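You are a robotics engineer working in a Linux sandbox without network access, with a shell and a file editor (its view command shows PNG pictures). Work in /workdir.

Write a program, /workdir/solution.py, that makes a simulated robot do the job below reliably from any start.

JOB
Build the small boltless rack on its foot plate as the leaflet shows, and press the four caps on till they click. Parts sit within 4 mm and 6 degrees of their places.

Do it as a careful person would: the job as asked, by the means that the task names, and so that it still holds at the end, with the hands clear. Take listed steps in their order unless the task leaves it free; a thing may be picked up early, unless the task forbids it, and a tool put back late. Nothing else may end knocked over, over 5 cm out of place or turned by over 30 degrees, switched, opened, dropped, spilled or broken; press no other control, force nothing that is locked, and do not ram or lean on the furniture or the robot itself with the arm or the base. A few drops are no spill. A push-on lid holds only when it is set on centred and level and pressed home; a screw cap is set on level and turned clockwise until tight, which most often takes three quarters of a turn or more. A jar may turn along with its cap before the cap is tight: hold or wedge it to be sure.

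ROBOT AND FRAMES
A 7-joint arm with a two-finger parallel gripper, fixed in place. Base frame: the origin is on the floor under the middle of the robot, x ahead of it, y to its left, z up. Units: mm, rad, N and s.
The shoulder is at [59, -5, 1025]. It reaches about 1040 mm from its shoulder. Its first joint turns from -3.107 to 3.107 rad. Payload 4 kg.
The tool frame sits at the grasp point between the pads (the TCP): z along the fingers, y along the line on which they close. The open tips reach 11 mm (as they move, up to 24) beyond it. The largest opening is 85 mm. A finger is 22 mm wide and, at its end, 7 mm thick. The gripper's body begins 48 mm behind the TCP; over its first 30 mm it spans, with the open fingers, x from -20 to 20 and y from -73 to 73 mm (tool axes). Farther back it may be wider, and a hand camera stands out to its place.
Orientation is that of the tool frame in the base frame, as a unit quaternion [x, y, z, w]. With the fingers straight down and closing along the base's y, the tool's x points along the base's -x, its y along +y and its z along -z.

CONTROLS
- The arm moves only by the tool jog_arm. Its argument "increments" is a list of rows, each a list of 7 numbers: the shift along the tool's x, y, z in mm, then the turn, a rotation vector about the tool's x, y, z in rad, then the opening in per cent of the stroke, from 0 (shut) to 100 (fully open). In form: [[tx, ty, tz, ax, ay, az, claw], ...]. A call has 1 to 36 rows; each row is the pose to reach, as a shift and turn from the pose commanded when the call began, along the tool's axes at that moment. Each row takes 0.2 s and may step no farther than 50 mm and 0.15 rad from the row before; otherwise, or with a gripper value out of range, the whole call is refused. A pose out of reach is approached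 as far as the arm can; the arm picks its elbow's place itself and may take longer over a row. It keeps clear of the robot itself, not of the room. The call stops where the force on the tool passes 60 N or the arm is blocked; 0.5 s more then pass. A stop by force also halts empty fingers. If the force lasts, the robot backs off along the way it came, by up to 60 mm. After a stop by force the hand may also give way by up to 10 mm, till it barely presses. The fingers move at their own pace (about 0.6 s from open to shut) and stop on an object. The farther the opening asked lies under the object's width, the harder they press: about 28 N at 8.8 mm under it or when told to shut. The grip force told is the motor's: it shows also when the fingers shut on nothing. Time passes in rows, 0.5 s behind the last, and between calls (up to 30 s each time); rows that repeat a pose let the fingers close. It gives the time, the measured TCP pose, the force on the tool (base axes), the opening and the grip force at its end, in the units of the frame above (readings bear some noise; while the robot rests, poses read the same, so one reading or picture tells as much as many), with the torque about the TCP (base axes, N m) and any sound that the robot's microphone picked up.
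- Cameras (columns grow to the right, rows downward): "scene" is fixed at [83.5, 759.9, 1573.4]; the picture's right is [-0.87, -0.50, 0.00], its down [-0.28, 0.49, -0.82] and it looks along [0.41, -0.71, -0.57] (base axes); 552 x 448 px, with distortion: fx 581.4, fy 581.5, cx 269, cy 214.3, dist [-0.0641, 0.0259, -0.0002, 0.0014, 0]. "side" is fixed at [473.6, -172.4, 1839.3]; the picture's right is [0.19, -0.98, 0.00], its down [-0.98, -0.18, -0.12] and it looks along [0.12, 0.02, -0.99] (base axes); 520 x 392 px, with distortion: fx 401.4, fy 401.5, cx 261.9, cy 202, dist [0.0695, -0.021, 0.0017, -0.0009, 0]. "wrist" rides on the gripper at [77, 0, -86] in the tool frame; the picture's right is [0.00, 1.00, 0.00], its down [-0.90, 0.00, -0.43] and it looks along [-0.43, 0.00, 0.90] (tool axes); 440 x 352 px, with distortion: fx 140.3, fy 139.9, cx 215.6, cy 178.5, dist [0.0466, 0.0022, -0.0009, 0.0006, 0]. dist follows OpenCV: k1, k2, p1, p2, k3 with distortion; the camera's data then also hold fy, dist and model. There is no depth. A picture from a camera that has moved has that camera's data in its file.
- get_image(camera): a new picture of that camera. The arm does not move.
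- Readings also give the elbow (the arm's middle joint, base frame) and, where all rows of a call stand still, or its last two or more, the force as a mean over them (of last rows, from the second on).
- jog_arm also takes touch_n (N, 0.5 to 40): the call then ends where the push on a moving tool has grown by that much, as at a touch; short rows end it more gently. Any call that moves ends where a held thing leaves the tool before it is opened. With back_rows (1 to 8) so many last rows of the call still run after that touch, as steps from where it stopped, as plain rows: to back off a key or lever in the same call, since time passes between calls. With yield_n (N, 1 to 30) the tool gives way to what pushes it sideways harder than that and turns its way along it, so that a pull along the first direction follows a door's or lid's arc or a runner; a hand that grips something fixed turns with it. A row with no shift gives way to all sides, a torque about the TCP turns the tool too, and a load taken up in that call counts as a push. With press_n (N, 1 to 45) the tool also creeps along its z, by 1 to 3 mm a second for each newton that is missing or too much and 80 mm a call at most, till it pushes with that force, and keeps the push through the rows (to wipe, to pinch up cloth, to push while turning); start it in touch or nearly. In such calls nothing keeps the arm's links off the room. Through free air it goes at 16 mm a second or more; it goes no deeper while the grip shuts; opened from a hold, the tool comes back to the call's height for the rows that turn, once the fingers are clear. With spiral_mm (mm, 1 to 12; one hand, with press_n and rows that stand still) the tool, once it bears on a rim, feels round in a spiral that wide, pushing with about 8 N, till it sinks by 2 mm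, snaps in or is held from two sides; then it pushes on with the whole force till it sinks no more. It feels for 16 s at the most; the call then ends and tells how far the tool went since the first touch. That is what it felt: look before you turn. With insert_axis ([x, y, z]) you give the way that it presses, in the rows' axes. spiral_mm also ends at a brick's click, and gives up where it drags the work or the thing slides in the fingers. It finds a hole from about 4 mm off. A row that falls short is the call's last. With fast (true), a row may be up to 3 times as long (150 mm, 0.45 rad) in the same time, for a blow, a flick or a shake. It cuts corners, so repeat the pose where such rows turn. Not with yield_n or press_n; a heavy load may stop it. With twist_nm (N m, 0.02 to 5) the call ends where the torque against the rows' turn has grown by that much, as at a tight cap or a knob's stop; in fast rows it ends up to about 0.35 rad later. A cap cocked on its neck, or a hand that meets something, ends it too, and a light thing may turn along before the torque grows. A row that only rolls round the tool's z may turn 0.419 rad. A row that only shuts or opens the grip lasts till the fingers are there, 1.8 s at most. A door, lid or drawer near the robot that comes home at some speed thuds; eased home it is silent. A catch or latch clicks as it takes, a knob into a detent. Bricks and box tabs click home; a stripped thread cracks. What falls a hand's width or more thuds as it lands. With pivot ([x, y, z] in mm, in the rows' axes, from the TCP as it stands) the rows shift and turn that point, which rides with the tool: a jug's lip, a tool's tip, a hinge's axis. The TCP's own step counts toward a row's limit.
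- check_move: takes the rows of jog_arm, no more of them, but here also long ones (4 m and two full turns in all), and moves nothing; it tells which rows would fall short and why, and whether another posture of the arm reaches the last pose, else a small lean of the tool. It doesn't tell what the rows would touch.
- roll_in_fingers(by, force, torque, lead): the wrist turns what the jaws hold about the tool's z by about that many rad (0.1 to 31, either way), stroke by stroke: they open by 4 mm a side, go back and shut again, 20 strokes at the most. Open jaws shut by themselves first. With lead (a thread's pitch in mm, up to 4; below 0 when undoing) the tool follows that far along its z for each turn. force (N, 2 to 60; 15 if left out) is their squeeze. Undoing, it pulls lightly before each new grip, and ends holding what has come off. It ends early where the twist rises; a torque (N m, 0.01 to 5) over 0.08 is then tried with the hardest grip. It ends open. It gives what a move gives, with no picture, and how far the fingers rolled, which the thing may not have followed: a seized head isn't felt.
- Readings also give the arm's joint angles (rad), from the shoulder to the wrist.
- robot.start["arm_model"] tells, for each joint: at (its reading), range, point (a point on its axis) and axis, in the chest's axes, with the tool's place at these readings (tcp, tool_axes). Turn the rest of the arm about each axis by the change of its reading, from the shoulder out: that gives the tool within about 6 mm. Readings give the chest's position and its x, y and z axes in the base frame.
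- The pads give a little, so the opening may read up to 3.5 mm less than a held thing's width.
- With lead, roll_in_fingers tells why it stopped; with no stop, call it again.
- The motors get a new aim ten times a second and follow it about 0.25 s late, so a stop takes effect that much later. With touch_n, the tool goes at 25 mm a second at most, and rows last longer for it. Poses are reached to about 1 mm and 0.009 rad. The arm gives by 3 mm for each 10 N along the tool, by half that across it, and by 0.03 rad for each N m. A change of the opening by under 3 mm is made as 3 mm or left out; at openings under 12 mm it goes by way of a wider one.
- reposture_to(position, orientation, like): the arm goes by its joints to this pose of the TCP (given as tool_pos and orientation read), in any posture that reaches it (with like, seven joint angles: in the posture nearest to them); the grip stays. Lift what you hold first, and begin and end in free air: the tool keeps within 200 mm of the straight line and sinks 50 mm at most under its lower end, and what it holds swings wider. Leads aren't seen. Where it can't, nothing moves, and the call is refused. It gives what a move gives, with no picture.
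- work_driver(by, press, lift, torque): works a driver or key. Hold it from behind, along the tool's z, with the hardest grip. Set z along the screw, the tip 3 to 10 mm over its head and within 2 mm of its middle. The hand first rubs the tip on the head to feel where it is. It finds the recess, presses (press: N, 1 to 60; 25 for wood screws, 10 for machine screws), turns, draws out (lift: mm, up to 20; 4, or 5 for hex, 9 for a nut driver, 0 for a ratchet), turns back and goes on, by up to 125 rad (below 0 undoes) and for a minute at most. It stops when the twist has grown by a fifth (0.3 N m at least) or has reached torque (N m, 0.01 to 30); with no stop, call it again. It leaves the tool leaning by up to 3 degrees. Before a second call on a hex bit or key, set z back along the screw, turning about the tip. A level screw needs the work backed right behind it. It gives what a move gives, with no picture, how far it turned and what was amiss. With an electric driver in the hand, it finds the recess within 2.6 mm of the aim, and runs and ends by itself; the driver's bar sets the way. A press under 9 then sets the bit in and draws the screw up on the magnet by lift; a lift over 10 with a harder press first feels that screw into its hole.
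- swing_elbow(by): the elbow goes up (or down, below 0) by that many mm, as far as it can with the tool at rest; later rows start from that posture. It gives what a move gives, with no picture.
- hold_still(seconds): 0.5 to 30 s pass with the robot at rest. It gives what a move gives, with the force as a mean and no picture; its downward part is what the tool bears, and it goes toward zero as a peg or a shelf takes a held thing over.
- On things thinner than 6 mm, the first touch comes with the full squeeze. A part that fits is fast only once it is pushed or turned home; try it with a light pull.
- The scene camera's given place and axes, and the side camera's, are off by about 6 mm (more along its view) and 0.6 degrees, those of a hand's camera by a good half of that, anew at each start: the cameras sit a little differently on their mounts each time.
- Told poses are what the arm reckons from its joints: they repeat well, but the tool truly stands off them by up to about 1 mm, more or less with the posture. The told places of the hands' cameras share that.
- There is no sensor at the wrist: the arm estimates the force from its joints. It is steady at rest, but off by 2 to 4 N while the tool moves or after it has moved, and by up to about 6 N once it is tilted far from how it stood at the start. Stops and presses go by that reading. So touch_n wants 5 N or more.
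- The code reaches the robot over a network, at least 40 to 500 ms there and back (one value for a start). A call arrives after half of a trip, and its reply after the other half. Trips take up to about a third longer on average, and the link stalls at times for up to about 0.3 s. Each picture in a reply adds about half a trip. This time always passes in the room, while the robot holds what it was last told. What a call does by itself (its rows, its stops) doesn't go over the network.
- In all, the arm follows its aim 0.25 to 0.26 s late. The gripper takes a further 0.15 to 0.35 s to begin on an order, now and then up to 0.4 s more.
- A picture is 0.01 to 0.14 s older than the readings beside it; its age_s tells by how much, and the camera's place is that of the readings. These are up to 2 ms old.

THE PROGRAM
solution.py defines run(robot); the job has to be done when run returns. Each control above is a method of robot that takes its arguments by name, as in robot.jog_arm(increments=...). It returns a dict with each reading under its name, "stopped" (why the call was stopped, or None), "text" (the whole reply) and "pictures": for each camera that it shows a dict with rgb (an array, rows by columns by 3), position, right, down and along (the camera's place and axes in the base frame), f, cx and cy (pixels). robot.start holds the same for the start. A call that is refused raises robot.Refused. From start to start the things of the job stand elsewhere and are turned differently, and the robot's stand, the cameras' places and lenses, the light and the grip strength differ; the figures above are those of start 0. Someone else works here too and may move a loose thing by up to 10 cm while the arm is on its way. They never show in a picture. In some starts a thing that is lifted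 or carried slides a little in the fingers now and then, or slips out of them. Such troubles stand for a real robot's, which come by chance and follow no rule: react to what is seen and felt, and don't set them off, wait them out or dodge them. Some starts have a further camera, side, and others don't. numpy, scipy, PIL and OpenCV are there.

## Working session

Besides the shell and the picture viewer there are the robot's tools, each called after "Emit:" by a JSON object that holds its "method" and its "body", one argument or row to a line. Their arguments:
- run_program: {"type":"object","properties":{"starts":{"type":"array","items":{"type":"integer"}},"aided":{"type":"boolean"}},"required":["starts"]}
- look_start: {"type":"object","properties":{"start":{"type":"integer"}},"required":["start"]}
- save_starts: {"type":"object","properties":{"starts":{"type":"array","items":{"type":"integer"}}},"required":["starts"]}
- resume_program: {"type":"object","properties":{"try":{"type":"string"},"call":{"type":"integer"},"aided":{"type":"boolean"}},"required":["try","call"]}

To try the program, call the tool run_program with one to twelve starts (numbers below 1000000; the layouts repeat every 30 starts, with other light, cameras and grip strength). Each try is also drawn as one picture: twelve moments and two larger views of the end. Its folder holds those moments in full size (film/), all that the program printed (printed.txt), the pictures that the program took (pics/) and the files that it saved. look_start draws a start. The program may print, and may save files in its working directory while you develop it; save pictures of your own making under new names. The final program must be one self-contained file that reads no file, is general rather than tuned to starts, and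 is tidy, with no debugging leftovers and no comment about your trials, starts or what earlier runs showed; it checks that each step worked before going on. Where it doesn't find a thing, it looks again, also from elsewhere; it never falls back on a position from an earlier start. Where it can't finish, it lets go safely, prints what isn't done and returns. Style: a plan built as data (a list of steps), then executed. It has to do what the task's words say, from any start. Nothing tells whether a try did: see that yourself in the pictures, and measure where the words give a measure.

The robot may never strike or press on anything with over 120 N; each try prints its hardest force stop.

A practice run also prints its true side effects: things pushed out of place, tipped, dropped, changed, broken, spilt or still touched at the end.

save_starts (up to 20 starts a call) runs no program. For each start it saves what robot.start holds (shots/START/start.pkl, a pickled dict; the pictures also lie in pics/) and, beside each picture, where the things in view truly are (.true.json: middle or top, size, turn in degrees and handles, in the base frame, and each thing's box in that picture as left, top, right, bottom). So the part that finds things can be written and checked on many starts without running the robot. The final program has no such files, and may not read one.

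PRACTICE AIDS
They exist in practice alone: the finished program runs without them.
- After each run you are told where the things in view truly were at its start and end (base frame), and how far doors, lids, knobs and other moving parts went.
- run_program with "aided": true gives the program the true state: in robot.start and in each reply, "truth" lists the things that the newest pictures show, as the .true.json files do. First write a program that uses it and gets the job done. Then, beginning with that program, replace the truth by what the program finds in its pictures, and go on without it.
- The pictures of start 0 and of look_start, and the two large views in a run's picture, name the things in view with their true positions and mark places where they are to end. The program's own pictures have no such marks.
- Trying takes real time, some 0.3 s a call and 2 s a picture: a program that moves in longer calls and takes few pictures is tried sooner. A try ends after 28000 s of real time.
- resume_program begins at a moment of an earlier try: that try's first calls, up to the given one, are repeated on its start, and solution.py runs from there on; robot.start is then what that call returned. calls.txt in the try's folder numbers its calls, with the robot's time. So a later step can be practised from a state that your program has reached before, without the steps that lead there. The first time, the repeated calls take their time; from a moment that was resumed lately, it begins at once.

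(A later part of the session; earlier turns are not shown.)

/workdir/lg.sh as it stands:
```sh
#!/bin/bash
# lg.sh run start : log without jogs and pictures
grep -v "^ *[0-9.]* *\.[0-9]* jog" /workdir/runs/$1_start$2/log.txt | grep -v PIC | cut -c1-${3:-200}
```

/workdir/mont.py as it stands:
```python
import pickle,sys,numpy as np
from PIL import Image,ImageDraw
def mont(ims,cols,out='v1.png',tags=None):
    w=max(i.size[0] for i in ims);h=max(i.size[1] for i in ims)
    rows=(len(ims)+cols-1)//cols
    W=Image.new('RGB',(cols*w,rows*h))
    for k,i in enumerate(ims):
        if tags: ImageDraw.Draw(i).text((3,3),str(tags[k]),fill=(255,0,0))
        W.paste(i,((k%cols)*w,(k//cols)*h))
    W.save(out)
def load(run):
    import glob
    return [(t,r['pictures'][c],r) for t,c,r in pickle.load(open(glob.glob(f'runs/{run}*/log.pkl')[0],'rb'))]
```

```bash
cd /workdir; cat src/d_find.py; cat debug_tail.py
```

```text
# ---------------------------------------------------------------- finding things

LAYERS = TABLE + np.arange(4, 200, CELL)


def at_height(xy, z):
    return np.concatenate([xy, np.full(xy.shape[:-1] + (1,), z)], -1)


def evidence(points, views, blockers=Boxes([])):
    """For each point and colour, the share of the views of it that show this colour; and their number."""
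    flat = points.reshape(-1, 3)
    total = np.zeros((len(flat), 7), np.float32)
    for view in views:
        uv, seen = view.project(flat)
        seen[seen] = ~blockers.hide(view.eye, flat[seen])
        total[seen] += sample(view.clear, uv[seen])
    total = total.reshape(points.shape[:-1] + (7,))
    return total[..., :6] / np.maximum(total[..., 6:], 1), total[..., 6]


def table_top(views):
    """Mask of the table on the floor plan."""
    green = ndimage.binary_opening(evidence(at_height(FLOOR_PLAN, TABLE), views)[0][..., GREEN] > 0.6, iterations=3)
    labels, count = ndimage.label(green)
    sizes = np.bincount(labels.ravel())
    mask = np.zeros(green.shape, np.uint8)
    cells = np.argwhere(green & (sizes[labels] > 0.1 * sizes[1:].max(initial=0)))
    if len(cells):
        cv2.fillConvexPoly(mask, cv2.convexHull(cells[:, ::-1].astype(np.int32)), 1)
    return mask > 0


def quality(part, views, scenery):
    """One figure for how well the views bear a part's pose out; about 0.8 where it is right."""
    seen = agreement(part, views, scenery)
    return seen.outline * ramp(seen.colour, 0.2, 0.6) * ramp(seen.judged, 5, 25)


def best_fit(shape, guesses, prior, views, scenery):
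    """Fits each guessed pose, and returns the part that fits best with its quality."""
    fitted = []
    for T in guesses:
        part = Part(shape, T)
        near = sorted((v for v in views if sample(v.clear, v.project(part.centre[None])[0])[0, 6] > 0.5
                       and v.project(part.centre)[1]), key=lambda v: np.linalg.norm(v.eye - part.centre))[:8]
        fit({part: prior}, near, scenery, (3, 2, 1.5, 1))
        fitted.append((quality(part, near, scenery), len(fitted), part, near))
    finalists = []
    for _, _, part, near in sorted(fitted, reverse=True)[:3]:
        fit({part: prior}, near, scenery, (1.5, 1, 0.7))
        finalists.append((quality(part, views, scenery), len(finalists), part))
    score, _, part = max(finalists)
    return part, score


def plausible(part, others):
    """Whether a part would rest on something, and be neither inside another one nor a print on the leaflet."""
    solids = Boxes([(p.T, p.shape.solid) for p in others])
    leaflets = Boxes([(p.T, p.shape.solid) for p in others if p.shape is LEAFLET])
    points = apply(part.T, part.shape.points)
    lowest = points[:, 2].min()
    rests = lowest > TABLE - 8 and (lowest < TABLE + 22 or solids.distance(points).min() < 4)
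    buried = np.mean(solids.distance(part.centre + 0.6 * (points - part.centre)) < 0)
    return rests and buried < 0.35 and leaflets.distance(part.centre) > 9


def rectangles(patch, half, count=3):
    """The best places (x, y, yaw) for a rectangle in a map of a colour."""
    span = np.arange(-(n := math.ceil((np.hypot(*half) + 20) / CELL)), n + 1) * CELL
    dx, dy = np.meshgrid(span, span, indexing='ij')
    best, yaws = np.full(patch.shape, -1.0), np.zeros(patch.shape)
    for yaw in np.arange(0, np.pi, np.pi / 60):
        c, s = math.cos(yaw), math.sin(yaw)
        beyond = np.maximum(np.abs(c * dx + s * dy) - half[0], np.abs(c * dy - s * dx) - half[1])
        inside, rim, ring = beyond < 0, (beyond < 0) & (beyond > -16), (beyond >= 0) & (beyond < 16)
        kernel = 0.5 * inside / inside.sum() + 0.5 * rim / rim.sum() - 0.8 * ring / ring.sum()
        score = cv2.filter2D(patch, -1, kernel.astype(np.float32), borderType=cv2.BORDER_CONSTANT)
        yaws[score > best] = yaw
        best = np.maximum(best, score)
    peaks = np.argwhere((best == ndimage.maximum_filter(best, 15)) & (best > 0.2))
    peaks = sorted(map(tuple, peaks), key=lambda cell: -best[cell])[:count]
    return [(*FLOOR_PLAN[cell], yaws[cell]) for cell in peaks]


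def find_flat(shape, views, known):
    """Looks for the plate, the deck, the holder or the leaflet."""
    solids, table = Boxes([(p.T, p.shape.solid) for p in known]), views[0].camera.table
    half = (210, 20) if shape is LEAFLET else shape.high[:2]
    for lift in (0, 25, 130, 165) if shape is DECK else (0,):
        points = at_height(FLOOR_PLAN[table], TABLE + lift + (2 if shape is LEAFLET else 12))
        patch = np.zeros(table.shape, np.float32)
        patch[table] = evidence(points, views, solids)[0][:, shape.colour]
        guesses = []
        for x, y, yaw in rectangles(patch, half):
            if shape is LEAFLET:
                yaw += np.pi * (y * math.cos(yaw) < x * math.sin(yaw))
                foot = pose(turn(Z, yaw), (x, y, TABLE)) @ pose(turn(X, -LEAFLET_LEAN), (0, -20, 5))
                guesses += [foot @ shift((slide, 0, 0)) for slide in (-15, 0, 15)]
            else:
                turns = (0, np.pi / 2) if shape is HOLDER else (0,)
                guesses += [pose(turn(Z, yaw + more), (x, y, TABLE + lift)) for more in turns]
        if guesses:
            part, score = best_fit(shape, guesses, FREE if lift else RESTING, views, known)
            if shape is DECK:
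                tilted, better = best_fit(shape, [part.T], FREE, views, known)
                part, score = (tilted, better) if better > score + 0.08 else (part, score)
            if score > 0.3 and (shape is LEAFLET or plausible(part, known)):
                return part
    return None


def carve(views, region):
    """Indices of the cells over a region of the floor plan through which the table is not seen."""
    columns = np.argwhere(region)
    cells = []
    for k, z in enumerate(LAYERS):
        left, green = np.arange(len(columns)), np.zeros(len(columns))
        points = at_height(FLOOR_PLAN[region], z)
        for view in views:
            uv, seen = view.project(points[left])
            green[left[seen]] += sample(view.clear, uv[seen])[:, GREEN]
            left = left[green[left] < 1.5]
        cells.append(np.c_[columns[left], np.full(len(left), k)])
    return np.concatenate(cells)


def slender_cells(colour, cells, region, views, known):
    """Centres and weights of the cells that belong to something small of a colour, not yet known."""
    points = np.c_[FLOOR_PLAN[cells[:, 0], cells[:, 1]], LAYERS[cells[:, 2]]]
    share = evidence(points, views)[0][:, colour]
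    maybe = share > 0.25
    for part in known:
        margin = 12 if part.shape is LEAFLET else 3
        maybe[maybe] = Boxes([(part.T, part.shape.solid)]).distance(points[maybe], 15) > margin
    cells, points = cells[maybe], points[maybe]
    share, count = evidence(points, views, Boxes([(p.T, p.shape.solid) for p in known]))
    volume = np.zeros(FLOOR_PLAN.shape[:2] + LAYERS.shape, np.float32)
    volume[tuple(cells.T)] = ramp(share[:, colour], 0.4, 0.9) * (count > 1.5)
    around = np.maximum(volume, ~region[..., None])
    contrast = ndimage.uniform_filter(volume, 3) - 1.5 * ndimage.uniform_filter(around, 15, mode='constant')
    weight = contrast[tuple(cells.T)]
    return points[weight > 0.25], weight[weight > 0.25]


def strongest_rod(points, weight, length, rng):
    """Middle, axis and members of the rod of that length which holds most of the weighted points."""
    seeds = points[rng.choice(len(points), (2, 6000), p=weight / weight.sum())]
    spans = np.linalg.norm(seeds[1] - seeds[0], axis=1)
    pairs = seeds[:, (spans > 0.25 * length) & (spans < length)][:, :500]
    middles = np.r_[pairs.mean(0), at_height(seeds[0, :100, :2], TABLE + length / 2)]
    axes = np.r_[unit(pairs[1] - pairs[0]), np.tile(Z, (100, 1))]

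    def members(middle, axis, radius):
        along = (points - middle) @ axis
        return (np.abs(along) < length / 2 + 6) & (((points - middle) ** 2).sum(1) - along ** 2 < radius ** 2)

    middle, axis = max(zip(middles, axes), key=lambda rod: weight[members(*rod, 10)].sum())
    for _ in range(4):
        inside = members(middle, axis, 15)
        if inside.sum() < 5:
            break
        mean = np.average(points[inside], 0, weight[inside])
        axis = np.linalg.eigh(np.cov(points[inside].T, aweights=weight[inside]))[1][:, 2]
        middle = mean + axis * np.percentile((points[inside] - mean) @ axis, (2, 98)).mean()
    return middle, axis, members(middle, axis, 18)


def rod_guesses(shape, middle, axis):
    """Poses of a post or beam round a rod, and the prior to fit them with."""
    if shape is POST and abs(axis[2]) > 0.96:
        return [pose(turn(Z, yaw), (*middle[:2], TABLE + base))
                for yaw in np.arange(6) * np.pi / 6 for base in (0, 15)], UPRIGHT
    guesses = []
    for direction in (axis, -axis) if shape is POST else (axis,):
        side = unit(np.cross(Z, direction) + 1e-6)
        up = np.cross(direction, side)
        for roll in (0, 0.8, np.pi / 2, 2.4) if shape is POST else np.arange(4) * np.pi / 2:
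            frame = np.c_[side, up, direction] if shape is POST else np.c_[direction, side, up]
            T = pose(turn(direction, roll) @ frame, middle) @ shift(-shape.middle)
            sunk = TABLE - apply(T, shape.corners)[:, 2].min()
            guesses += [shift(Z * rise) @ T for rise in ((sunk, 0) if -12 < sunk < -4 else (max(sunk, 0),))]
    return guesses, FREE


def cap_guesses(middle):
    lies = [np.eye(3), turn(X, np.pi / 2)]
    guesses = []
    for lie, yaws in zip(lies, (3, 6)):
        for yaw in np.arange(yaws) * np.pi / 6:
            T = pose(turn(Z, yaw) @ lie, middle) @ shift(-CAP.middle)
            guesses.append(shift(Z * max(TABLE - apply(T, CAP.corners)[:, 2].min(), -3)) @ T)
    return guesses, stiffness(np.eye(4), 10, (0.1, 0.1, 1))


def stands_on_table(part):
    return part.T[2, 2] > 0.9999 and abs(part.T[2, 3] - TABLE) < 2


def settle(part, views, scenery):
    """Sets a part level, and down on the table if that is near, unless the views speak against it."""
    R = part.T[:3, :3]
    k = np.abs(R[2]).argmax()
    level = about(part.centre, aligning(R[:, k] * np.sign(R[2, k]), Z)) @ part.T
    hover = apply(level, part.shape.corners)[:, 2].min() - TABLE
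    if abs(R[2, k]) < 0.97 or hover < -4.5 and part.shape is POST and k != 2:
        return
    T, prior = (shift(-hover * Z) @ level, RESTING) if hover < 7 else (level, UPRIGHT)
    trial, score = best_fit(part.shape, [T], prior, views, scenery)
    if score > quality(part, views, scenery) - 0.04:
        part.T = trial.T


def find_small(shape, count, points, weight, views, known, least):
    """Looks among weighted points for so many posts, beams or caps, however they lie."""
    rng, found = np.random.default_rng(len(points)), []
    for _ in range(count + 5):
        if len(found) == count or len(points) < 10:
            break
        if shape is CAP:
            near = np.linalg.norm(points - points[weight.argmax()], axis=1) < 18
            middle = np.average(points[near], 0, weight[near])
            used, (guesses, prior) = np.linalg.norm(points - middle, axis=1) < 24, cap_guesses(middle)
        else:
            middle, axis, used = strongest_rod(points, weight, (shape.high - shape.low).max(), rng)
            guesses, prior = rod_guesses(shape, middle, axis)
        part, score = best_fit(shape, guesses, prior, views, known + found)
        if score > least and plausible(part, known + found):
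            settle(part, views, known + found)
            found.append(part)
            used |= Boxes([(part.T, shape.solid)]).distance(points) < 8
        points, weight = points[~used], weight[~used]
    return found


def missing(parts):
    return Counter(WANTED) - Counter(p.shape for p in parts)


def find_missing(parts, views, region, least):
    """Adds to the list of parts whatever of the job is not in it and shows in a region of the floor plan."""
    cells = None
    for shape, count in missing(parts).items():
        if shape in (POST, BEAM, CAP):
            cells = carve(views, region) if cells is None else cells
            points, weight = slender_cells(shape.colour, cells, region, views, parts)
            parts += find_small(shape, count, points, weight, views, parts, least)
        elif part := find_flat(shape, views, parts):
            parts.append(part)




# ================================================================ development logging
import pickle, time, traceback
_LOG=open('log.txt','w'); _SHOTS=[]; _ST={'t':0,'truth':None,'b':None,'n':0}
np.set_printoptions(precision=2,suppress=True,linewidth=200)
def _log(*a): print('%6.1f'%_ST['t'],*a,file=_LOG,flush=True)
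def _snap(b): return [(p.shape.name,p.T.copy(),p is b.held) for p in b.parts]
def _d(A,B):
    return '%s %s'%(np.round(B[:3,3]-A[:3,3],1).tolist(),np.round(np.degrees(rotvec(B[:3,:3]@A[:3,:3].T)),1).tolist())
class _Robot:
    def __init__(s,r): s.r=r; s.start=r.start; s.Refused=r.Refused
    def __getattr__(s,k):
        def f(**a):
            _ST['n']+=1
            try: r=getattr(s.r,k)(**a)
            except s.Refused as e: _log('REFUSED',k,str(e)[:200]); raise
            _ST['t']=r.get('time',_ST['t'])
            if k=='get_image': _ST['truth']=r.get('truth')
            else:
                extra=[l for l in r['text'].split('\n') if not l.startswith(('time','tool_pos','orientation','wrist_','width','grip_force','joint','elbow','chest','truth'))]
                o={x:y for x,y in a.items() if x not in('increments','position','orientation','like')}
                _log('   .%d'%_ST['n'],k[:3],len(a.get('increments',[])),o or '',r['tool_pos'],'F',r['wrist_force'],'w',r['width'],'q3 %.1f'%r['joint angles'][2],' | '.join(extra)[:260])
            return r
        return f
def _wrap(cls,name,after=None,before=None):
    old=getattr(cls,name)
    def f(self,*a,**k):
        c=before(self,*a,**k) if before else None
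        r=old(self,*a,**k)
        if after: after(self,r,c,*a,**k)
        return r
    setattr(cls,name,f)
def _pic(arm,r,c):
    b=_ST['b']; _SHOTS.append(1)
    pickle.dump(dict(shot=r,parts=_snap(b),error=b.camera and b.camera.error,tint=b.camera and b.camera.tint,in_hand=b.in_hand,contact=b.grasp and b.grasp.contact,truth=_ST['truth'],t=_ST['t'],call=_ST['n']),open('s%03d.pkl'%(len(_SHOTS)-1),'wb'))
    _log('  PIC',len(_SHOTS)-1)
_wrap(Arm,'picture',_pic)
_wrap(Builder,'__init__',lambda b,r,c,robot:_ST.update(b=b))
def _sv(b,r,c,*a,**k):
    _log('SURVEY cpu %.0f'%(time.process_time()-c),'cam',b.camera.error[:3,3],np.degrees(rotvec(b.camera.error[:3,:3])),' '.join('%s%s'%(p.shape.name[:4],np.round(p.centre).astype(int).tolist())+('t%d'%np.degrees(np.arccos(min(1,p.T[2,2]))) if p.T[2,2]<.999 and p.shape is not LEAFLET else '') for p in b.parts).replace(', ',','))
    pickle.dump(dict(parts=_snap(b),error=b.camera.error,table=b.camera.table),open('survey%03d.pkl'%len(_SHOTS),'wb'))
_wrap(Builder,'survey',_sv,lambda b,*a,**k:time.process_time())
_wrap(Builder,'put',None,lambda b,s,p:b.at(s,p) or _log('PUT',s.name,p))
_wrap(Builder,'press',None,lambda b,s,p:p in b.pressed or _log('PRESS',p))
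def _lean(T): return np.degrees(np.arccos(np.clip(-T[2,2],-1,1)))
_wrap(Builder,'take',None,lambda b,m:_log(' TAKE',np.round(m.part.centre),'contact',m.contact,'close',np.abs(m.G[:3,1]).argmax(),'lean %.0f/%.0f'%(_lean(m.part.T@m.G),_lean(m.goal@m.G)),'roll %.2f'%gap(m.roll,np.eye(4))[1],'open',m.opening,'final' if m.final else 'stopover %s'%np.round(m.goal[:3,3])))
_NM={'post':'rack post','beam':'rack beam','deck':'rack deck','cap':'post cap','foot plate':'rack foot plate'}
def _tr(shape,T):
    c=apply(T,shape.middle); L=[x for x in _ST['truth'] or [] if x['name']==_NM.get(shape.name)]
    if not L: return '-'
    x=min(L,key=lambda x:np.linalg.norm(c-x['centre'])); per=90 if shape is CAP else 180
    return 'T%s t%d/%.0f y%.0f'%(np.round(x['centre']-c,1).tolist(),x['tilt'],np.degrees(np.arccos(np.clip(T[2,2],-1,1))),(x['yaw']-np.degrees(math.atan2(T[1,0],T[0,0]))+per/2)%per-per/2)
_wrap(Builder,'confirm',lambda b,r,c,p,v:_log('  confirm',p.shape.name,_d(c,p.T),np.array(agreement(p,[v],b.parts)),_tr(p.shape,p.T)),lambda b,p,v:p.T)
_wrap(Builder,'see_held',lambda b,r,c,v:_log('  held',b.held.shape.name,'pre',_tr(b.held.shape,c),'fit',_d(c,b.held.T),np.array(agreement(b.held,[v],b.parts)),'post',_tr(b.held.shape,b.held.T)),lambda b,v:v.tool@b.in_hand)
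_wrap(Builder,'see_rack',lambda b,r,c,vs,ps:_log('  rack',' ; '.join(p.shape.name[:4]+' %s'%np.round(p.T[:2,3]-T[:2,3],1).tolist()+' q%.2f/%d'%agreement(p,vs,b.parts)[:3:2] for p,T in c)),lambda b,vs,ps:[(p,p.T) for p in dict.fromkeys(b.all(PLATE)+list(ps))])
_wrap(Builder,'inspect',lambda b,r,c,p,pl:_log('  INSPECT',p.shape.name,'mis %.1f'%misplacement(p,b.nominal(p.shape,pl)),_tr(p.shape,p.T)))
_wrap(Builder,'recover',None,lambda b:_log('RECOVER',b.held and b.held.shape.name,b.arm.opening))
_feel=Arm.feel
def _f(arm,T,*a,**k):
    r=_feel(arm,T,*a,**k); _log('  feel',r,'left',_d(T,arm.tool)); return r
Arm.feel=_f
_oi=Trouble.__init__
Trouble.__init__=lambda s,*a:(_log('TROUBLE',*a),Exception.__init__(s,*a))[1]
_run=run
def run(robot):
    try: _run(_Robot(robot))
    except BaseException: _log(traceback.format_exc()); print(traceback.format_exc()[-600:])
    _log('END')
    if _ST['b']: pickle.dump(_snap(_ST['b']),open('end.pkl','wb'))
```

```bash
cd /workdir; cat src/b_parts.py; cat dev.py; cat ed.py
```

```text
# ---------------------------------------------------------------- the parts

TABLE = 740.0
GREEN, WHITE, GREY, DARK, BLUE, WOOD = range(6)
SOCKET_X, SOCKET_Y, SOCKET_FLOOR, SOCKET_TOP = 120.0, 60.0, 12.0, 42.0
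POST_LENGTH, POCKET_TOP, CAP_DEPTH = 160.0, 114.0, 12.5


def box(x, y, z):
    """A box from three ranges; a single number r stands for -r to r."""
    return np.array([r if np.ndim(r) else (-r, r) for r in (x, y, z)], float).T


def mirrored(b, axis):
    other = b[::-1].copy()
    other[:, axis] *= -1
    return [b, np.sort(other, axis=0)]


def sleeve(x, y, inner, outer, z):
    walls = mirrored(box((inner, outer), outer, z), 0) + mirrored(box(inner, (inner, outer), z), 1)
    return [wall + (x, y, 0) for wall in walls]


def skin(boxes, step):
    """Points on the faces of boxes, their edges included."""
    points = []
    for low, high in boxes:
        grid = np.stack(np.meshgrid(*[spaced(a, b, step) for a, b in zip(low, high)]), -1).reshape(-1, 3)
        points.append(grid[(np.isclose(grid, low) | np.isclose(grid, high)).any(1)])
    return np.concatenate(points)


class Shape:
    """A rigid thing made of coloured boxes, with sample points on its edges and faces."""

    def __init__(self, name, coloured, solid, step, marks=np.zeros((0, 13))):
        self.name, self.colour, self.marks = name, coloured[0][0], marks
        self.boxes = np.array([b for colour, boxes in coloured for b in boxes])
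        self.solid = np.array(solid)
        self.low, self.high = self.solid[:, 0].min(0), self.solid[:, 1].max(0)
        self.middle = (self.low + self.high) / 2
        self.corners = skin(self.solid, 1e3)
        self.points = skin(self.solid, 8)
        colours = [colour for colour, boxes in coloured for b in boxes]
        body = Boxes([(np.eye(4), self.boxes)])
        edges, faces = [], []
        for b, colour in zip(self.boxes, colours):
            pitch = step * (3 if (b[1] - b[0]).max() > 250 else 1)
            for i, j, k in ((0, 1, 2), (1, 2, 0), (2, 0, 1)):
                ei, ej, ek = np.eye(3)[[i, j, k]]
                for sj, sk in itertools.product((0, 1), repeat=2):
                    edges += [np.r_[s * ei + b[sj, j] * ej + b[sk, k] * ek, ei,
                                    (2 * sj - 1) * ej, (2 * sk - 1) * ek, colour] for s in centred(*b[:, i], pitch)]
                for sk in (0, 1):
                    faces += [np.r_[s * ei + r * ej + b[sk, k] * ek, (2 * sk - 1) * ek, colour]
                              for s in centred(*b[:, i], 2 * pitch) for r in centred(*b[:, j], 2 * pitch)]
        edges, faces = np.array(edges), np.array(faces)
        p, n1, n2 = edges[:, :3], edges[:, 6:9], edges[:, 9:12]
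        convex = np.all([body.distance(p + 0.2 * d) > 0 for d in (n1 + n2, n1 - n2, n2 - n1)], 0)
        self.edges = edges[convex]
        self.faces = faces[body.distance(faces[:, :3] + 0.2 * faces[:, 3:6]) > 0]


def post_marks():
    """Edge samples of the dark slots on two faces of a post, each a knife's edge that shows from the front."""
    rows = []
    for side, x, z in itertools.product((-1, 1), (-3.7, 3.7), 17.4 + 22.5 * np.arange(6)):
        middle, normal = np.array([x, 10.15 * side, z]), side * Y
        for out, along, half, stops in ((X, Z, 1.6, (-2.5, 2.5)), (Z, X, 5.0, (-0.4, 0.4))):
            rows += [np.r_[middle + sign * half * out + s * along, along, normal, 0.01 * sign * out - normal, DARK]
                     for sign in (-1, 1) for s in stops]
    return np.array(rows)


def make_shapes():
    sockets = [(i * SOCKET_X, j * SOCKET_Y) for i in (-1, 1) for j in (-1, 1)]
    slab, rise = box(145, 85, (0, SOCKET_FLOOR)), (SOCKET_FLOOR, SOCKET_TOP)
    walls = [wall for x, y in sockets for wall in sleeve(x, y, 11.1, 14.5, rise)]
    plate = Shape('foot plate', [(GREY, [slab]), (WHITE, walls)],
                  [slab] + [box(14.5, 14.5, rise) + (x, y, 0) for x, y in sockets], 4)

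    shaft, pocket = box(10, 10, (0, POST_LENGTH)), (POCKET_TOP - 14, POCKET_TOP)
    loop = [box((16, 18), 10, pocket)] + mirrored(box((10, 16), (8, 10), pocket), 1)
    post = Shape('post', [(WHITE, [shaft] + [b for wall in loop for b in mirrored(wall, 0)])],
                 [shaft, box(18, 10, pocket)], 3, post_marks())

    bar = [box(101, 6, (0, 24))] + mirrored(box((101, 109), 6, (14.4, 24)), 0) + \
        mirrored(box((105.8, 109), 6, (2, 14.4)), 0)
    beam = Shape('beam', [(BLUE, bar)], [box(109, 6, (0, 24))], 3)

    sheet = [box(108.5, 70.5, (8, 11))] + mirrored(box(95, (66.5, 69.5), (0, 8)), 1)
    ribs = [box(1.5, 50, (11, 36)) + (x, 0, 0) for x in (-85.3, 0, 85.3)]
    deck = Shape('deck', [(WHITE, sheet + ribs)], sheet + ribs, 5)

    cap = Shape('cap', [(DARK, sleeve(0, 0, 11, 13.5, (0, CAP_DEPTH)) + [box(13.5, 13.5, (CAP_DEPTH, 17))])],
                [box(13.5, 13.5, (0, 17))], 2.5)

    stand = [box(65, 60, (0, 16))]
    stand += [box(17.6, 17.6, (16, 40)) + (i * 40, j * 35, 0) for i in (-1, 1) for j in (-1, 1)]
    holder = Shape('post holder', [(WOOD, stand)], stand, 5)
    leaflet = Shape('leaflet', [(WHITE, [box(210, (0, 1), (0, 300))])], [box(212, (-3, 150), (-4, 302))], 5)
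    return plate, post, beam, deck, cap, holder, leaflet


PLATE, POST, BEAM, DECK, CAP, HOLDER, LEAFLET = make_shapes()
LEAFLET_LEAN = 0.524
WANTED = {PLATE: 1, LEAFLET: 1, HOLDER: 1, DECK: 1, BEAM: 2, POST: 4, CAP: 4}


class Part:
    """A thing of the job and what is known of where it is."""

    def __init__(self, shape, T):
        self.shape, self.T = shape, T

    @property
    def centre(self):
        return apply(self.T, self.shape.middle)


# ---------------------------------------------------------------- the hand


def tip_reach(opening):
    """How far the finger tips stand beyond the tool point."""
    return math.sqrt(57.5 ** 2 - (opening / 2 - 5.7) ** 2) - 33


def finger_boxes(opening):
    w, tip = opening / 2, tip_reach(opening)
    finger = [box(11, (w, w + 7.5), (tip - 38, tip)),
              box(8, (w + 5, w + 15), (tip - 45, tip - 19)),
              box(14, (w + 5, w + 32), (tip - 66, tip - 38))]
    return [b for piece in finger for b in mirrored(piece, 1)]


def body_boxes(opening):
    return [box(20, max(62, opening / 2 + 31), (-100, -46)), box(42, 44, (-170, -66)),
            box((-60, -36), 21, (-128, -78))]


CAMERA_BOXES = [box((62, 104), 15, (-135, -80)), box((40, 96), 48, (-170, -135))]


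import glob,pickle,sys,time,json,os
from PIL import Image,ImageDraw
for f in sorted(glob.glob('/workdir/src/*.py')): exec(compile(open(f).read(),f,'exec'))
from mont import mont
S8=[0,2,3,5,12,14,17,22,25,26,27,28]
def rec(n,run='008'): return pickle.load(open(f'runs/{run}_start{n}/log.pkl','rb'))
def alltruth(L):
    out=[]
    for t,c,r in L:
        for x in r.get('truth',[]):
            if not any(x['name']==y['name'] and np.abs(np.subtract(x['centre'],y['centre'])).max()<4 for y in out): out.append(x)
    return out
NAMES={'rack foot plate':PLATE,'rack post':POST,'rack beam':BEAM,'rack deck':DECK,'post cap':CAP}
def tparts(T):
    out=[]
    for x in T:
        s=NAMES.get(x['name'])
        if s is None or x['tilt']>3: continue
        out.append(Part(s,pose(turn(Z,np.radians(x['yaw'])),(*x['centre'][:2],x['foot_top_z'][0]))))
    return out
np.set_printoptions(precision=2,suppress=True,linewidth=200)
def toolT(r): return pose(Rotation.from_quat(r['orientation']).as_matrix(),r['tool_pos'])
def mkviews(L):
    L=[x for x in L if x[1]=='wrist']
    cam=Camera([r['pictures']['wrist'] for t,c,r in L]); V=[]
    for t,c,r in L:
        rd=r['reading']; v=View(cam,r['pictures'][c],toolT(rd),rd['width']); v.rgb=r['pictures'][c]['rgb']; v.tag=t; V.append(v)
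    return cam,V
def overlay(v,parts,crop=None,sc=3,scenery=(),match=True,around=None,half=50):
    if around is not None:
        u=v.project(np.array([around]))[0][0]; crop=(int(u[0])-half,int(u[1])-half,int(u[0])+half,int(u[1])+half)
    crop=crop or (0,0,*v.size)
    im=Image.fromarray(v.rgb).crop(crop); im=im.resize((im.size[0]*sc,im.size[1]*sc),Image.BICUBIC); d=ImageDraw.Draw(im)
    B=Boxes([(p.T,p.shape.boxes) for p in dict.fromkeys(list(parts)+list(scenery))])
    for p in parts:
        e=visible_edges(v,p.shape,p.T,B)
        if len(e[0])==0: continue
        uv=v.project(apply(p.T,e[0]))[0]
        for (x,y),o in zip((uv+0.5-crop[:2])*sc,e[4]): d.ellipse((x-.8,y-.8,x+.8,y+.8),fill=(255,0,0) if o else (255,0,255))
    return im
def yawof(T): return np.degrees(math.atan2(T[1,0],T[0,0]))
NAMES2=dict(NAMES); NAMES2.update({'post holder':HOLDER,'rack leaflet':LEAFLET})
def compare(parts,T,verbose=False):
    out=[];used=set()
    for x in T:
        s=NAMES2.get(x['name'])
        if s is None: continue
        c=[p for p in parts if p.shape is s]
        def cen(p):
            P=apply(p.T,s.boxes.reshape(-1,3) if s is LEAFLET else s.corners); return p.centre if s is not LEAFLET else apply(p.T,[0,0,162])
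        if not c: out.append('MISS '+s.name+str(x['centre'])); continue
        p=min(c,key=lambda p:np.linalg.norm(cen(p)-x['centre'])); d=cen(p)-x['centre']
        if np.linalg.norm(d)>25: out.append('MISS '+s.name+str(x['centre'])); continue
        used.add(p); tilt=np.degrees(np.arccos(np.clip(p.T[2,2],-1,1)))
        per=90 if s is CAP else 180
        dy=(yawof(p.T)-x['yaw']+per/2)%per-per/2 if x['tilt']<30 else 0
        if s is LEAFLET: tilt=0
        if verbose or np.abs(d).max()>(8 if s is LEAFLET else 2.5) or abs(dy)>4 or abs(tilt-x['tilt'])>3: out.append('%s%s d%s y%.1f t%.0f/%d'%(s.name,np.round(x['centre']).astype(int).tolist(),np.round(d,1).tolist(),dy,tilt,x['tilt']))
    out+=['EXTRA %s %s'%(p.shape.name,np.round(p.centre).tolist()) for p in parts if p not in used]
    return out
SH={s.name:s for s in WANTED}
def loadparts(n): return [Part(SH[k],T) for k,T in pickle.load(open(f'/tmp/parts{n}.pkl','rb'))]
def wire(v,items,crop=None,sc=2,gamma=1):
    crop=crop or (0,0,*v.size)
    im=Image.fromarray(np.clip((v.rgb/255.)**gamma*255,0,255).astype('u1')).crop(crop); im=im.resize((im.size[0]*sc,im.size[1]*sc),Image.BICUBIC); d=ImageDraw.Draw(im)
    for T,boxes in items:
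      for b in boxes:
        for i,j,k in ((0,1,2),(1,2,0),(2,0,1)):
            for sj in(0,1):
                for sk in (0,1):
                    P=np.zeros((20,3)); P[:,i]=np.linspace(b[0,i],b[1,i],20); P[:,j]=b[sj,j]; P[:,k]=b[sk,k]
                    uv,ok=v.project(apply(T,P)); uv=(uv[ok]+.5-crop[:2])*sc
                    if len(uv)>1: d.line([tuple(x) for x in uv],fill=(255,0,0))
    return im

class _Cam: pass
def snap(run,n,k):
    s=pickle.load(open(f'runs/{run}_start{n}/s{k:03d}.pkl','rb'))
    c=Camera.__new__(Camera); c.error=s['error']; c.tint=s['tint']; c.table=pickle.load(open(sorted(glob.glob(f'runs/{run}_start{n}/survey*.pkl'))[0],'rb'))['table']
    v=View(c,*s['shot']); v.rgb=s['shot'][0]['rgb']
    parts=[Part(SH[a],T) for a,T,h in s['parts']]
    held=next((p for p,(a,T,h) in zip(parts,s['parts']) if h),None)
    if held: held.T=v.tool@s['in_hand']
    return v,parts,held,s

def survey_data(run,n,k0=0):
    f=sorted(glob.glob(f'runs/{run}_start{n}/survey*.pkl'))[0]; d=pickle.load(open(f,'rb'))
    S=[pickle.load(open(f'runs/{run}_start{n}/s{k:03d}.pkl','rb')) for k in range(k0,40) if os.path.exists(f'runs/{run}_start{n}/s{k:03d}.pkl')]
    S=[s for s in S if s['error'] is None]
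    cam=Camera([s['shot'][0] for s in S]); cam.error=d['error']; cam.table=d['table']; V=[]
    for s in S: v=View(cam,*s['shot']); v.rgb=s['shot'][0]['rgb']; V.append(v)
    T=[]
    for s in S:
        for x in s['truth'] or []:
            if not any(x['name']==y['name'] and np.abs(np.subtract(x['centre'],y['centre'])).max()<4 for y in T): T.append(x)
    return V,[Part(SH[a],T_) for a,T_,h in d['parts']],d['table'],T

def last_survey(run,n,k=-1):
    f=sorted(glob.glob(f'runs/{run}_start{n}/survey*.pkl'))[k]; d=pickle.load(open(f,'rb'))
    parts=[Part(SH[a],T_) for a,T_,h in d['parts']]
    b=Builder.__new__(Builder); b.parts=parts; b.camera=_Cam(); b.camera.table=b.table=d['table']; b.planner=Planner(np.array([60,0,1024.8]),parts); b.held=None; b.pressed=set()
    return b
def plan_view(parts,extra=(),sc=1.0):
    im=Image.new('RGB',(int(1100*sc),int(720*sc)),(200,230,200)); d=ImageDraw.Draw(im)
    def P(p): return ((400-p[1])*sc,(1020-p[0])*sc)
    for T,boxes,col in [(p.T,p.shape.solid,(0,0,0)) for p in parts]+[(T,b,(255,0,0)) for T,b in extra]:
        for b in boxes:
            c=apply(T,skin([b],1e4)); h=cv2.convexHull(c[:,:2].astype('f4'))[:,0]
            d.polygon([P(p) for p in h],outline=col)
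    return im
def sub(f,a,b,n=1):
    f='/workdir/src/'+f if '/' not in f else f
    s=open(f).read(); assert s.count(a)>=1,(f,a); assert n==0 or s.count(a)==1,('ambiguous',f,a); open(f,'w').write(s.replace(a,b))
def between(f,a,b,new):
    f='/workdir/src/'+f if '/' not in f else f
    s=open(f).read(); i=s.index(a); j=s.index(b,i) if b else len(s); open(f,'w').write(s[:i]+new+s[j:])
```

```bash
cd /workdir; for s in 7; do ./lg.sh 013 $s 230 | grep -E "SURVEY|TROUBLE|SCRAMBLE|TAKE|PUT|END|Error" | head -70; done
```

```text
  91.9 SURVEY cpu 29 cam [-1.67  0.28 -0.93] [ 0.09  0.07 -0.05] foot[578,-253,761] leaf[980,-231,837] post[685,-14,760] deck[656,-584,758] beam[500,-525,752] beam[400,-416,752] post[777,100,820] post[576,114,820] post[586,-2,820]
  91.9  TAKE [ 500. -525.  752.] contact [ 0.  0. 12.] close 1 lean 34/56 roll 0.00 open 34.0 stopover [830. 274. 849.]
 178.8  TAKE [820. 280. 849.] contact [ 0.  0. 12.] close 2 lean 34/34 roll 0.00 open 46.0 stopover [840. 268. 849.]
 226.3  TAKE [840. 280. 849.] contact [-30.   0.  12.] close 2 lean 34/34 roll 0.00 open 46.0 stopover [840. 268. 849.]
 259.1  TAKE [840. 280. 849.] contact [-30.   0.  12.] close 2 lean 34/34 roll 0.00 open 46.0 stopover [840. 268. 849.]
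 289.9  TAKE [ 400. -416.  752.] contact [ 0.  0. 12.] close 1 lean 34/56 roll 0.00 open 34.0 stopover [626. 310. 849.]
 343.0  TAKE [620. 320. 849.] contact [ 0.  0. 12.] close 1 lean 45/45 roll 0.00 open 34.0 final
 395.1 SCRAMBLE none
 395.1  TAKE [ 740. -142.  748.] contact [0.  0.  8.5] close 0 lean 11/11 roll 0.00 open 49.0 stopover [640. 320. 740.]
 441.0  TAKE [640. 320. 748.] contact [0.  0.  8.5] close 1 lean 34/56 roll 0.00 open 49.0 final
 477.2  TAKE [536. -31. 749.] contact [0.  0.  8.5] close 1 lean 23/23 roll 0.00 open 49.0 stopover [480. -20. 740.]
 523.9  TAKE [480. -20. 748.] contact [0.  0.  8.5] close 1 lean 11/11 roll 0.00 open 49.0 stopover [600. 260. 740.]
 559.3  TAKE [600. 260. 748.] contact [0.  0.  8.5] close 0 lean 34/56 roll 0.00 open 49.0 final
 614.1 SCRAMBLED
 783.9 SURVEY cpu 26 cam [-1.67  0.54 -0.78] [ 0.11  0.07 -0.05] foot[578,-253,761] leaf[980,-230,837] post[685,-14,760] deck[656,-584,758] beam[842,278,849]t89 beam[480,201,752]t179 post[776,100,820] post[586,-2,820] post[576,114
 783.9 PUT post (-1, -1)
 783.9  TAKE [757. -23. 820.] contact [  0.   0. 136.] close 0 lean 11/11 roll 0.00 open 42.0 final
 835.9 PUT post (1, -1)
 835.9  TAKE [586.  -2. 820.] contact [  0.   0. 136.] close 0 lean 0/0 roll 0.00 open 42.0 final
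 880.1 PUT post (-1, 1)
 880.1  TAKE [576. 114. 820.] contact [  0.   0. 136.] close 0 lean 0/0 roll 0.00 open 42.0 final
 928.0 PUT post (1, 1)
 928.0  TAKE [776. 100. 820.] contact [  0.   0. 136.] close 0 lean 23/23 roll 0.00 open 42.0 final
 991.7 PUT beam (0, -1)
 991.7  TAKE [480. 201. 752.] contact [ 0.  0. 12.] close 1 lean 45/45 roll 0.00 open 34.0 stopover [594. 270. 849.]
1040.2  TAKE [600. 260. 849.] contact [ 0.  0. 12.] close 1 lean 56/34 roll 0.00 open 34.0 final
1099.9 PUT beam (0, 1)
1099.9  TAKE [842. 278. 849.] contact [30.  0. 12.] close 2 lean 45/45 roll 0.00 open 46.0 stopover [830. 214. 849.]
1146.3  TAKE [820. 220. 849.] contact [ 0.  0. 12.] close 1 lean 56/34 roll 0.00 open 34.0 final
1214.4 PUT deck (0, 0)
1214.4  TAKE [ 656. -584.  758.] contact [ 0. 20. 24.] close 0 lean 23/22 roll 0.00 open 25.0 final
1260.3 PUT cap (-1, -1)
1260.3  TAKE [639. 140. 749.] contact [0.  0.  8.5] close 1 lean 11/11 roll 0.00 open 49.0 final
1321.9 PUT cap (1, -1)
1321.9  TAKE [572.  36. 749.] contact [0.  0.  8.5] close 1 lean 0/0 roll 0.00 open 49.0 final
1378.6 PUT cap (-1, 1)
1378.6  TAKE [560. 380. 754.] contact [0.  0.  8.5] close 0 lean 45/45 roll 0.00 open 49.0 final
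1452.4 PUT cap (1, 1)
1452.4  TAKE [ 480. -519.  754.] contact [0.  0.  8.5] close 0 lean 34/56 roll 0.00 open 49.0 final
1601.4 TROUBLE the cap would not go in
1715.9 SURVEY cpu 6 cam [-1.67  0.54 -0.78] [ 0.11  0.07 -0.05] foot[578,-253,762] leaf[979,-231,837] post[685,-14,760] deck[578,-255,886] post[520,-134,833] post[640,-135,833] post[516,-373,832] post[636,-375,832] cap[516,-375,90
1715.9 PUT cap (1, 1)
1715.9  TAKE [660. 201. 754.] contact [0.  0.  8.5] close 0 lean 34/56 roll 0.00 open 49.0 final
1853.4 TROUBLE the cap would not go in
1969.9 SURVEY cpu 6 cam [-1.67  0.54 -0.78] [ 0.11  0.07 -0.05] foot[578,-252,761] leaf[980,-231,837] post[685,-13,760] deck[579,-256,886] post[520,-134,833] post[640,-137,832] post[516,-374,832] post[637,-376,832] cap[516,-376,90
1969.9 PUT cap (1, 1)
1969.9  TAKE [660. 201. 754.] contact [0.  0.  8.5] close 0 lean 34/56 roll 0.00 open 49.0 final
2105.5 TROUBLE the cap would not go in
2219.9 SURVEY cpu 6 cam [-1.67  0.54 -0.78] [ 0.11  0.07 -0.05] foot[578,-252,761] leaf[980,-231,837] post[685,-13,760] deck[578,-257,886] post[520,-133,832] post[640,-138,832] post[516,-375,832] post[636,-377,832] cap[515,-377,90
2219.9 PUT cap (1, 1)
2219.9  TAKE [660. 200. 754.] contact [0.  0.  8.5] close 0 lean 34/56 roll 0.00 open 49.0 final
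2353.7 TROUBLE the cap would not go in
2496.1 SURVEY cpu 12 cam [-1.67  0.54 -0.78] [ 0.11  0.07 -0.05] foot[578,-252,761] leaf[980,-231,837] post[685,-13,760] deck[578,-258,885] post[520,-134,832] post[640,-139,832] post[515,-377,831] cap[515,-378,907] cap[640,-139,90
2496.1 PUT post (-1, -1)
2496.1 TROUBLE no post can be reached
2593.9 SURVEY cpu 6 cam [-1.67  0.54 -0.78] [ 0.11  0.07 -0.05] foot[578,-253,761] leaf[980,-231,837] post[685,-13,760] deck[578,-258,885] post[520,-134,832] post[640,-139,832] post[515,-377,831] cap[515,-378,907] cap[640,-139,908
2593.9 PUT post (-1, -1)
2593.9 TROUBLE no post can be reached
2696.3 SURVEY cpu 6 cam [-1.67  0.54 -0.78] [ 0.11  0.07 -0.05] foot[578,-253,761] leaf[979,-231,837] post[685,-14,760] deck[578,-258,885] post[520,-134,832] post[640,-139,832] post[515,-377,831] cap[515,-378,907] cap[640,-139,908
2696.3 PUT post (-1, -1)
2696.3 TROUBLE no post can be reached
2799.3 SURVEY cpu 6 cam [-1.67  0.54 -0.78] [ 0.11  0.07 -0.05] foot[578,-253,761] leaf[980,-231,837] post[685,-14,760] deck[578,-258,885] post[520,-134,832] post[640,-139,832] post[515,-377,831] cap[515,-378,907] cap[640,-139,908
2799.3 PUT post (-1, -1)
2799.3 TROUBLE no post can be reached
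2902.9 SURVEY cpu 7 cam [-1.67  0.54 -0.78] [ 0.11  0.07 -0.05] foot[578,-253,761] leaf[980,-231,837] post[685,-14,761] deck[578,-258,885] post[520,-134,832] post[640,-139,832] post[515,-377,831] cap[515,-378,907] cap[640,-139,908
2902.9 PUT post (-1, -1)
2902.9 TROUBLE no post can be reached
2911.9 END
```

```bash
cd /workdir; for s in 10; do ./lg.sh 013 $s 210 | grep -E "SURVEY|TROUBLE|SCRAMBLE|TAKE|PUT|END|Error" | head -56; done
```

```text
 127.2 SURVEY cpu 28 cam [-3.56  0.89  2.15] [-0.44 -0.09  0.37] foot[645,-147,761] leaf[1001,-92,837] post[722,129,760] deck[725,-566,758] beam[497,-346,752] beam[579,-497,752] post[545,309,820] post[560,84,82
 127.2  TAKE [ 497. -346.  752.] contact [ 0.  0. 12.] close 1 lean 34/56 roll 0.00 open 34.0 stopover [730. 374. 849.]
 172.4  TAKE [720. 380. 849.] contact [-30.   0.  12.] close 2 lean 23/23 roll 0.00 open 46.0 stopover [632. 440. 849.]
 211.6  TAKE [620. 440. 849.] contact [30.  0. 12.] close 1 lean 11/11 roll 0.00 open 34.0 stopover [530. 426. 849.]
 232.0 TROUBLE the hand met something on its way down to the beam
 314.1 SURVEY cpu 2 cam [-3.56  0.89  2.15] [-0.44 -0.09  0.37] foot[645,-147,761] leaf[1000,-93,837] post[722,129,760] deck[725,-566,758] beam[621,440,849]t90 beam[579,-496,752] post[545,309,820] post[560,84,8
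 314.1  TAKE [ 579. -496.  752.] contact [ 0.  0. 12.] close 1 lean 34/56 roll 0.00 open 34.0 stopover [ 494. -330.  849.]
 364.0  TAKE [ 500. -320.  849.] contact [ 0.  0. 12.] close 1 lean 45/45 roll 0.00 open 34.0 final
 415.5  TAKE [499. 160. 749.] contact [0.  0.  8.5] close 1 lean 34/56 roll 0.00 open 49.0 stopover [527. 416. 754.]
 466.7  TAKE [520. 420. 754.] contact [0.  0.  8.5] close 2 lean 0/0 roll 0.00 open 39.0 stopover [564. 193. 754.]
 503.9  TAKE [560. 200. 754.] contact [0.  0.  8.5] close 2 lean 0/0 roll 0.00 open 39.0 stopover [564. 193. 754.]
 527.9  TAKE [560. 200. 754.] contact [0.  0.  8.5] close 2 lean 0/0 roll 0.00 open 39.0 stopover [564. 193. 754.]
 551.0  TAKE [605.  64. 748.] contact [0.  0.  8.5] close 1 lean 22/23 roll 0.00 open 49.0 stopover [640. 280. 740.]
 590.0  TAKE [640. 280. 748.] contact [0.  0.  8.5] close 0 lean 0/0 roll 0.00 open 49.0 stopover [640. 280. 740.]
 619.0  TAKE [640. 280. 748.] contact [0.  0.  8.5] close 0 lean 0/0 roll 0.00 open 49.0 stopover [640. 280. 740.]
 643.7  TAKE [640. 280. 748.] contact [0.  0.  8.5] close 0 lean 0/0 roll 0.00 open 49.0 stopover [640. 280. 740.]
 666.5  TAKE [511. -70. 749.] contact [0.  0.  8.5] close 0 lean 34/56 roll 0.00 open 49.0 final
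 679.0 TROUBLE the foot plate is not where it was
 770.0 SURVEY cpu 3 cam [-3.56  0.89  2.15] [-0.44 -0.09  0.37] leaf[1000,-93,837] post[722,129,760] deck[724,-566,758] beam[621,441,849]t90 beam[541,-520,752]t179 post[545,309,820] post[560,84,820] post[777,-7
 779.1 SCRAMBLED
 934.8 SURVEY cpu 26 cam [-3.52  1.17  2.12] [-0.4  -0.1   0.35] foot[649,-227,761] leaf[1001,-92,837] post[722,129,760] deck[725,-566,758] beam[621,441,849]t90 beam[541,-520,752]t179 post[560,84,820] post[545,
 934.8 PUT post (-1, -1)
 934.8  TAKE [777. -74. 820.] contact [  0.   0. 136.] close 0 lean 11/11 roll 0.00 open 42.0 final
 979.1 PUT post (1, -1)
 979.1  TAKE [560.  84. 820.] contact [  0.   0. 136.] close 0 lean 0/0 roll 0.00 open 42.0 final
1021.4 PUT post (-1, 1)
1021.4  TAKE [545. 309. 820.] contact [  0.   0. 136.] close 0 lean 0/0 roll 0.00 open 42.0 final
1072.7 PUT post (1, 1)
1072.7  TAKE [807. 117. 820.] contact [  0.   0. 136.] close 0 lean 23/23 roll 0.00 open 42.0 final
1136.4 PUT beam (0, -1)
1136.4  TAKE [621. 441. 849.] contact [ 0.  0. 12.] close 1 lean 56/34 roll 0.00 open 34.0 final
1208.7 PUT beam (0, 1)
1208.7  TAKE [ 541. -520.  752.] contact [ 0.  0. 12.] close 1 lean 34/56 roll 0.00 open 34.0 stopover [560.  92. 849.]
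1264.4  TAKE [560.  80. 849.] contact [-30.   0.  12.] close 1 lean 56/34 roll 0.00 open 34.0 final
1323.2 PUT deck (0, 0)
1323.2  TAKE [ 725. -566.  758.] contact [ 0.  0. 24.] close 0 lean 34/34 roll 0.00 open 25.0 final
1367.8 PUT cap (-1, -1)
1367.8  TAKE [640. 280. 748.] contact [0.  0.  8.5] close 0 lean 22/23 roll 0.00 open 49.0 final
1432.7 PUT cap (1, -1)
1432.7  TAKE [504. -16. 748.] contact [0.  0.  8.5] close 1 lean 11/11 roll 0.00 open 49.0 final
1495.8 PUT cap (-1, 1)
1495.8  TAKE [511. -71. 749.] contact [0.  0.  8.5] close 0 lean 0/0 roll 0.00 open 49.0 final
1547.0 PUT cap (1, 1)
1547.0  TAKE [561. 198. 753.] contact [0.  0.  8.5] close 0 lean 45/45 roll 0.00 open 49.0 final
1674.6 TROUBLE the cap would not go in
1782.6 SURVEY cpu 6 cam [-3.52  1.17  2.12] [-0.4  -0.1   0.35] foot[649,-227,760] leaf[1000,-92,837] post[722,129,760] deck[650,-227,885] post[714,-109,831] post[585,-345,832] post[705,-349,831] post[594,-106,
1782.6 PUT cap (1, 1)
1782.6  TAKE [543. 195. 754.] contact [0.  0.  8.5] close 0 lean 45/45 roll 0.00 open 49.0 final
1917.0 TROUBLE the cap would not go in
2026.1 SURVEY cpu 6 cam [-3.52  1.17  2.12] [-0.4  -0.1   0.35] foot[650,-226,761] leaf[1000,-93,837] post[723,129,760] deck[651,-228,885] post[714,-110,831] post[586,-345,832] post[705,-350,831] post[595,-106,
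2026.1 PUT cap (1, 1)
2026.1  TAKE [541. 199. 753.] contact [0.  0.  8.5] close 0 lean 45/45 roll 0.00 open 49.0 final
2163.6 TROUBLE the cap would not go in
2271.3 SURVEY cpu 2 cam [-3.52  1.17  2.12] [-0.4  -0.1   0.35] foot[650,-227,761] leaf[1000,-93,837] post[722,129,760] deck[651,-228,885] post[715,-111,831] post[586,-346,832] post[706,-351,831] post[596,-106,
2271.3 PUT cap (1, 1)
2271.3  TAKE [541. 198. 754.] contact [0.  0.  8.5] close 0 lean 45/45 roll 0.00 open 49.0 final
```

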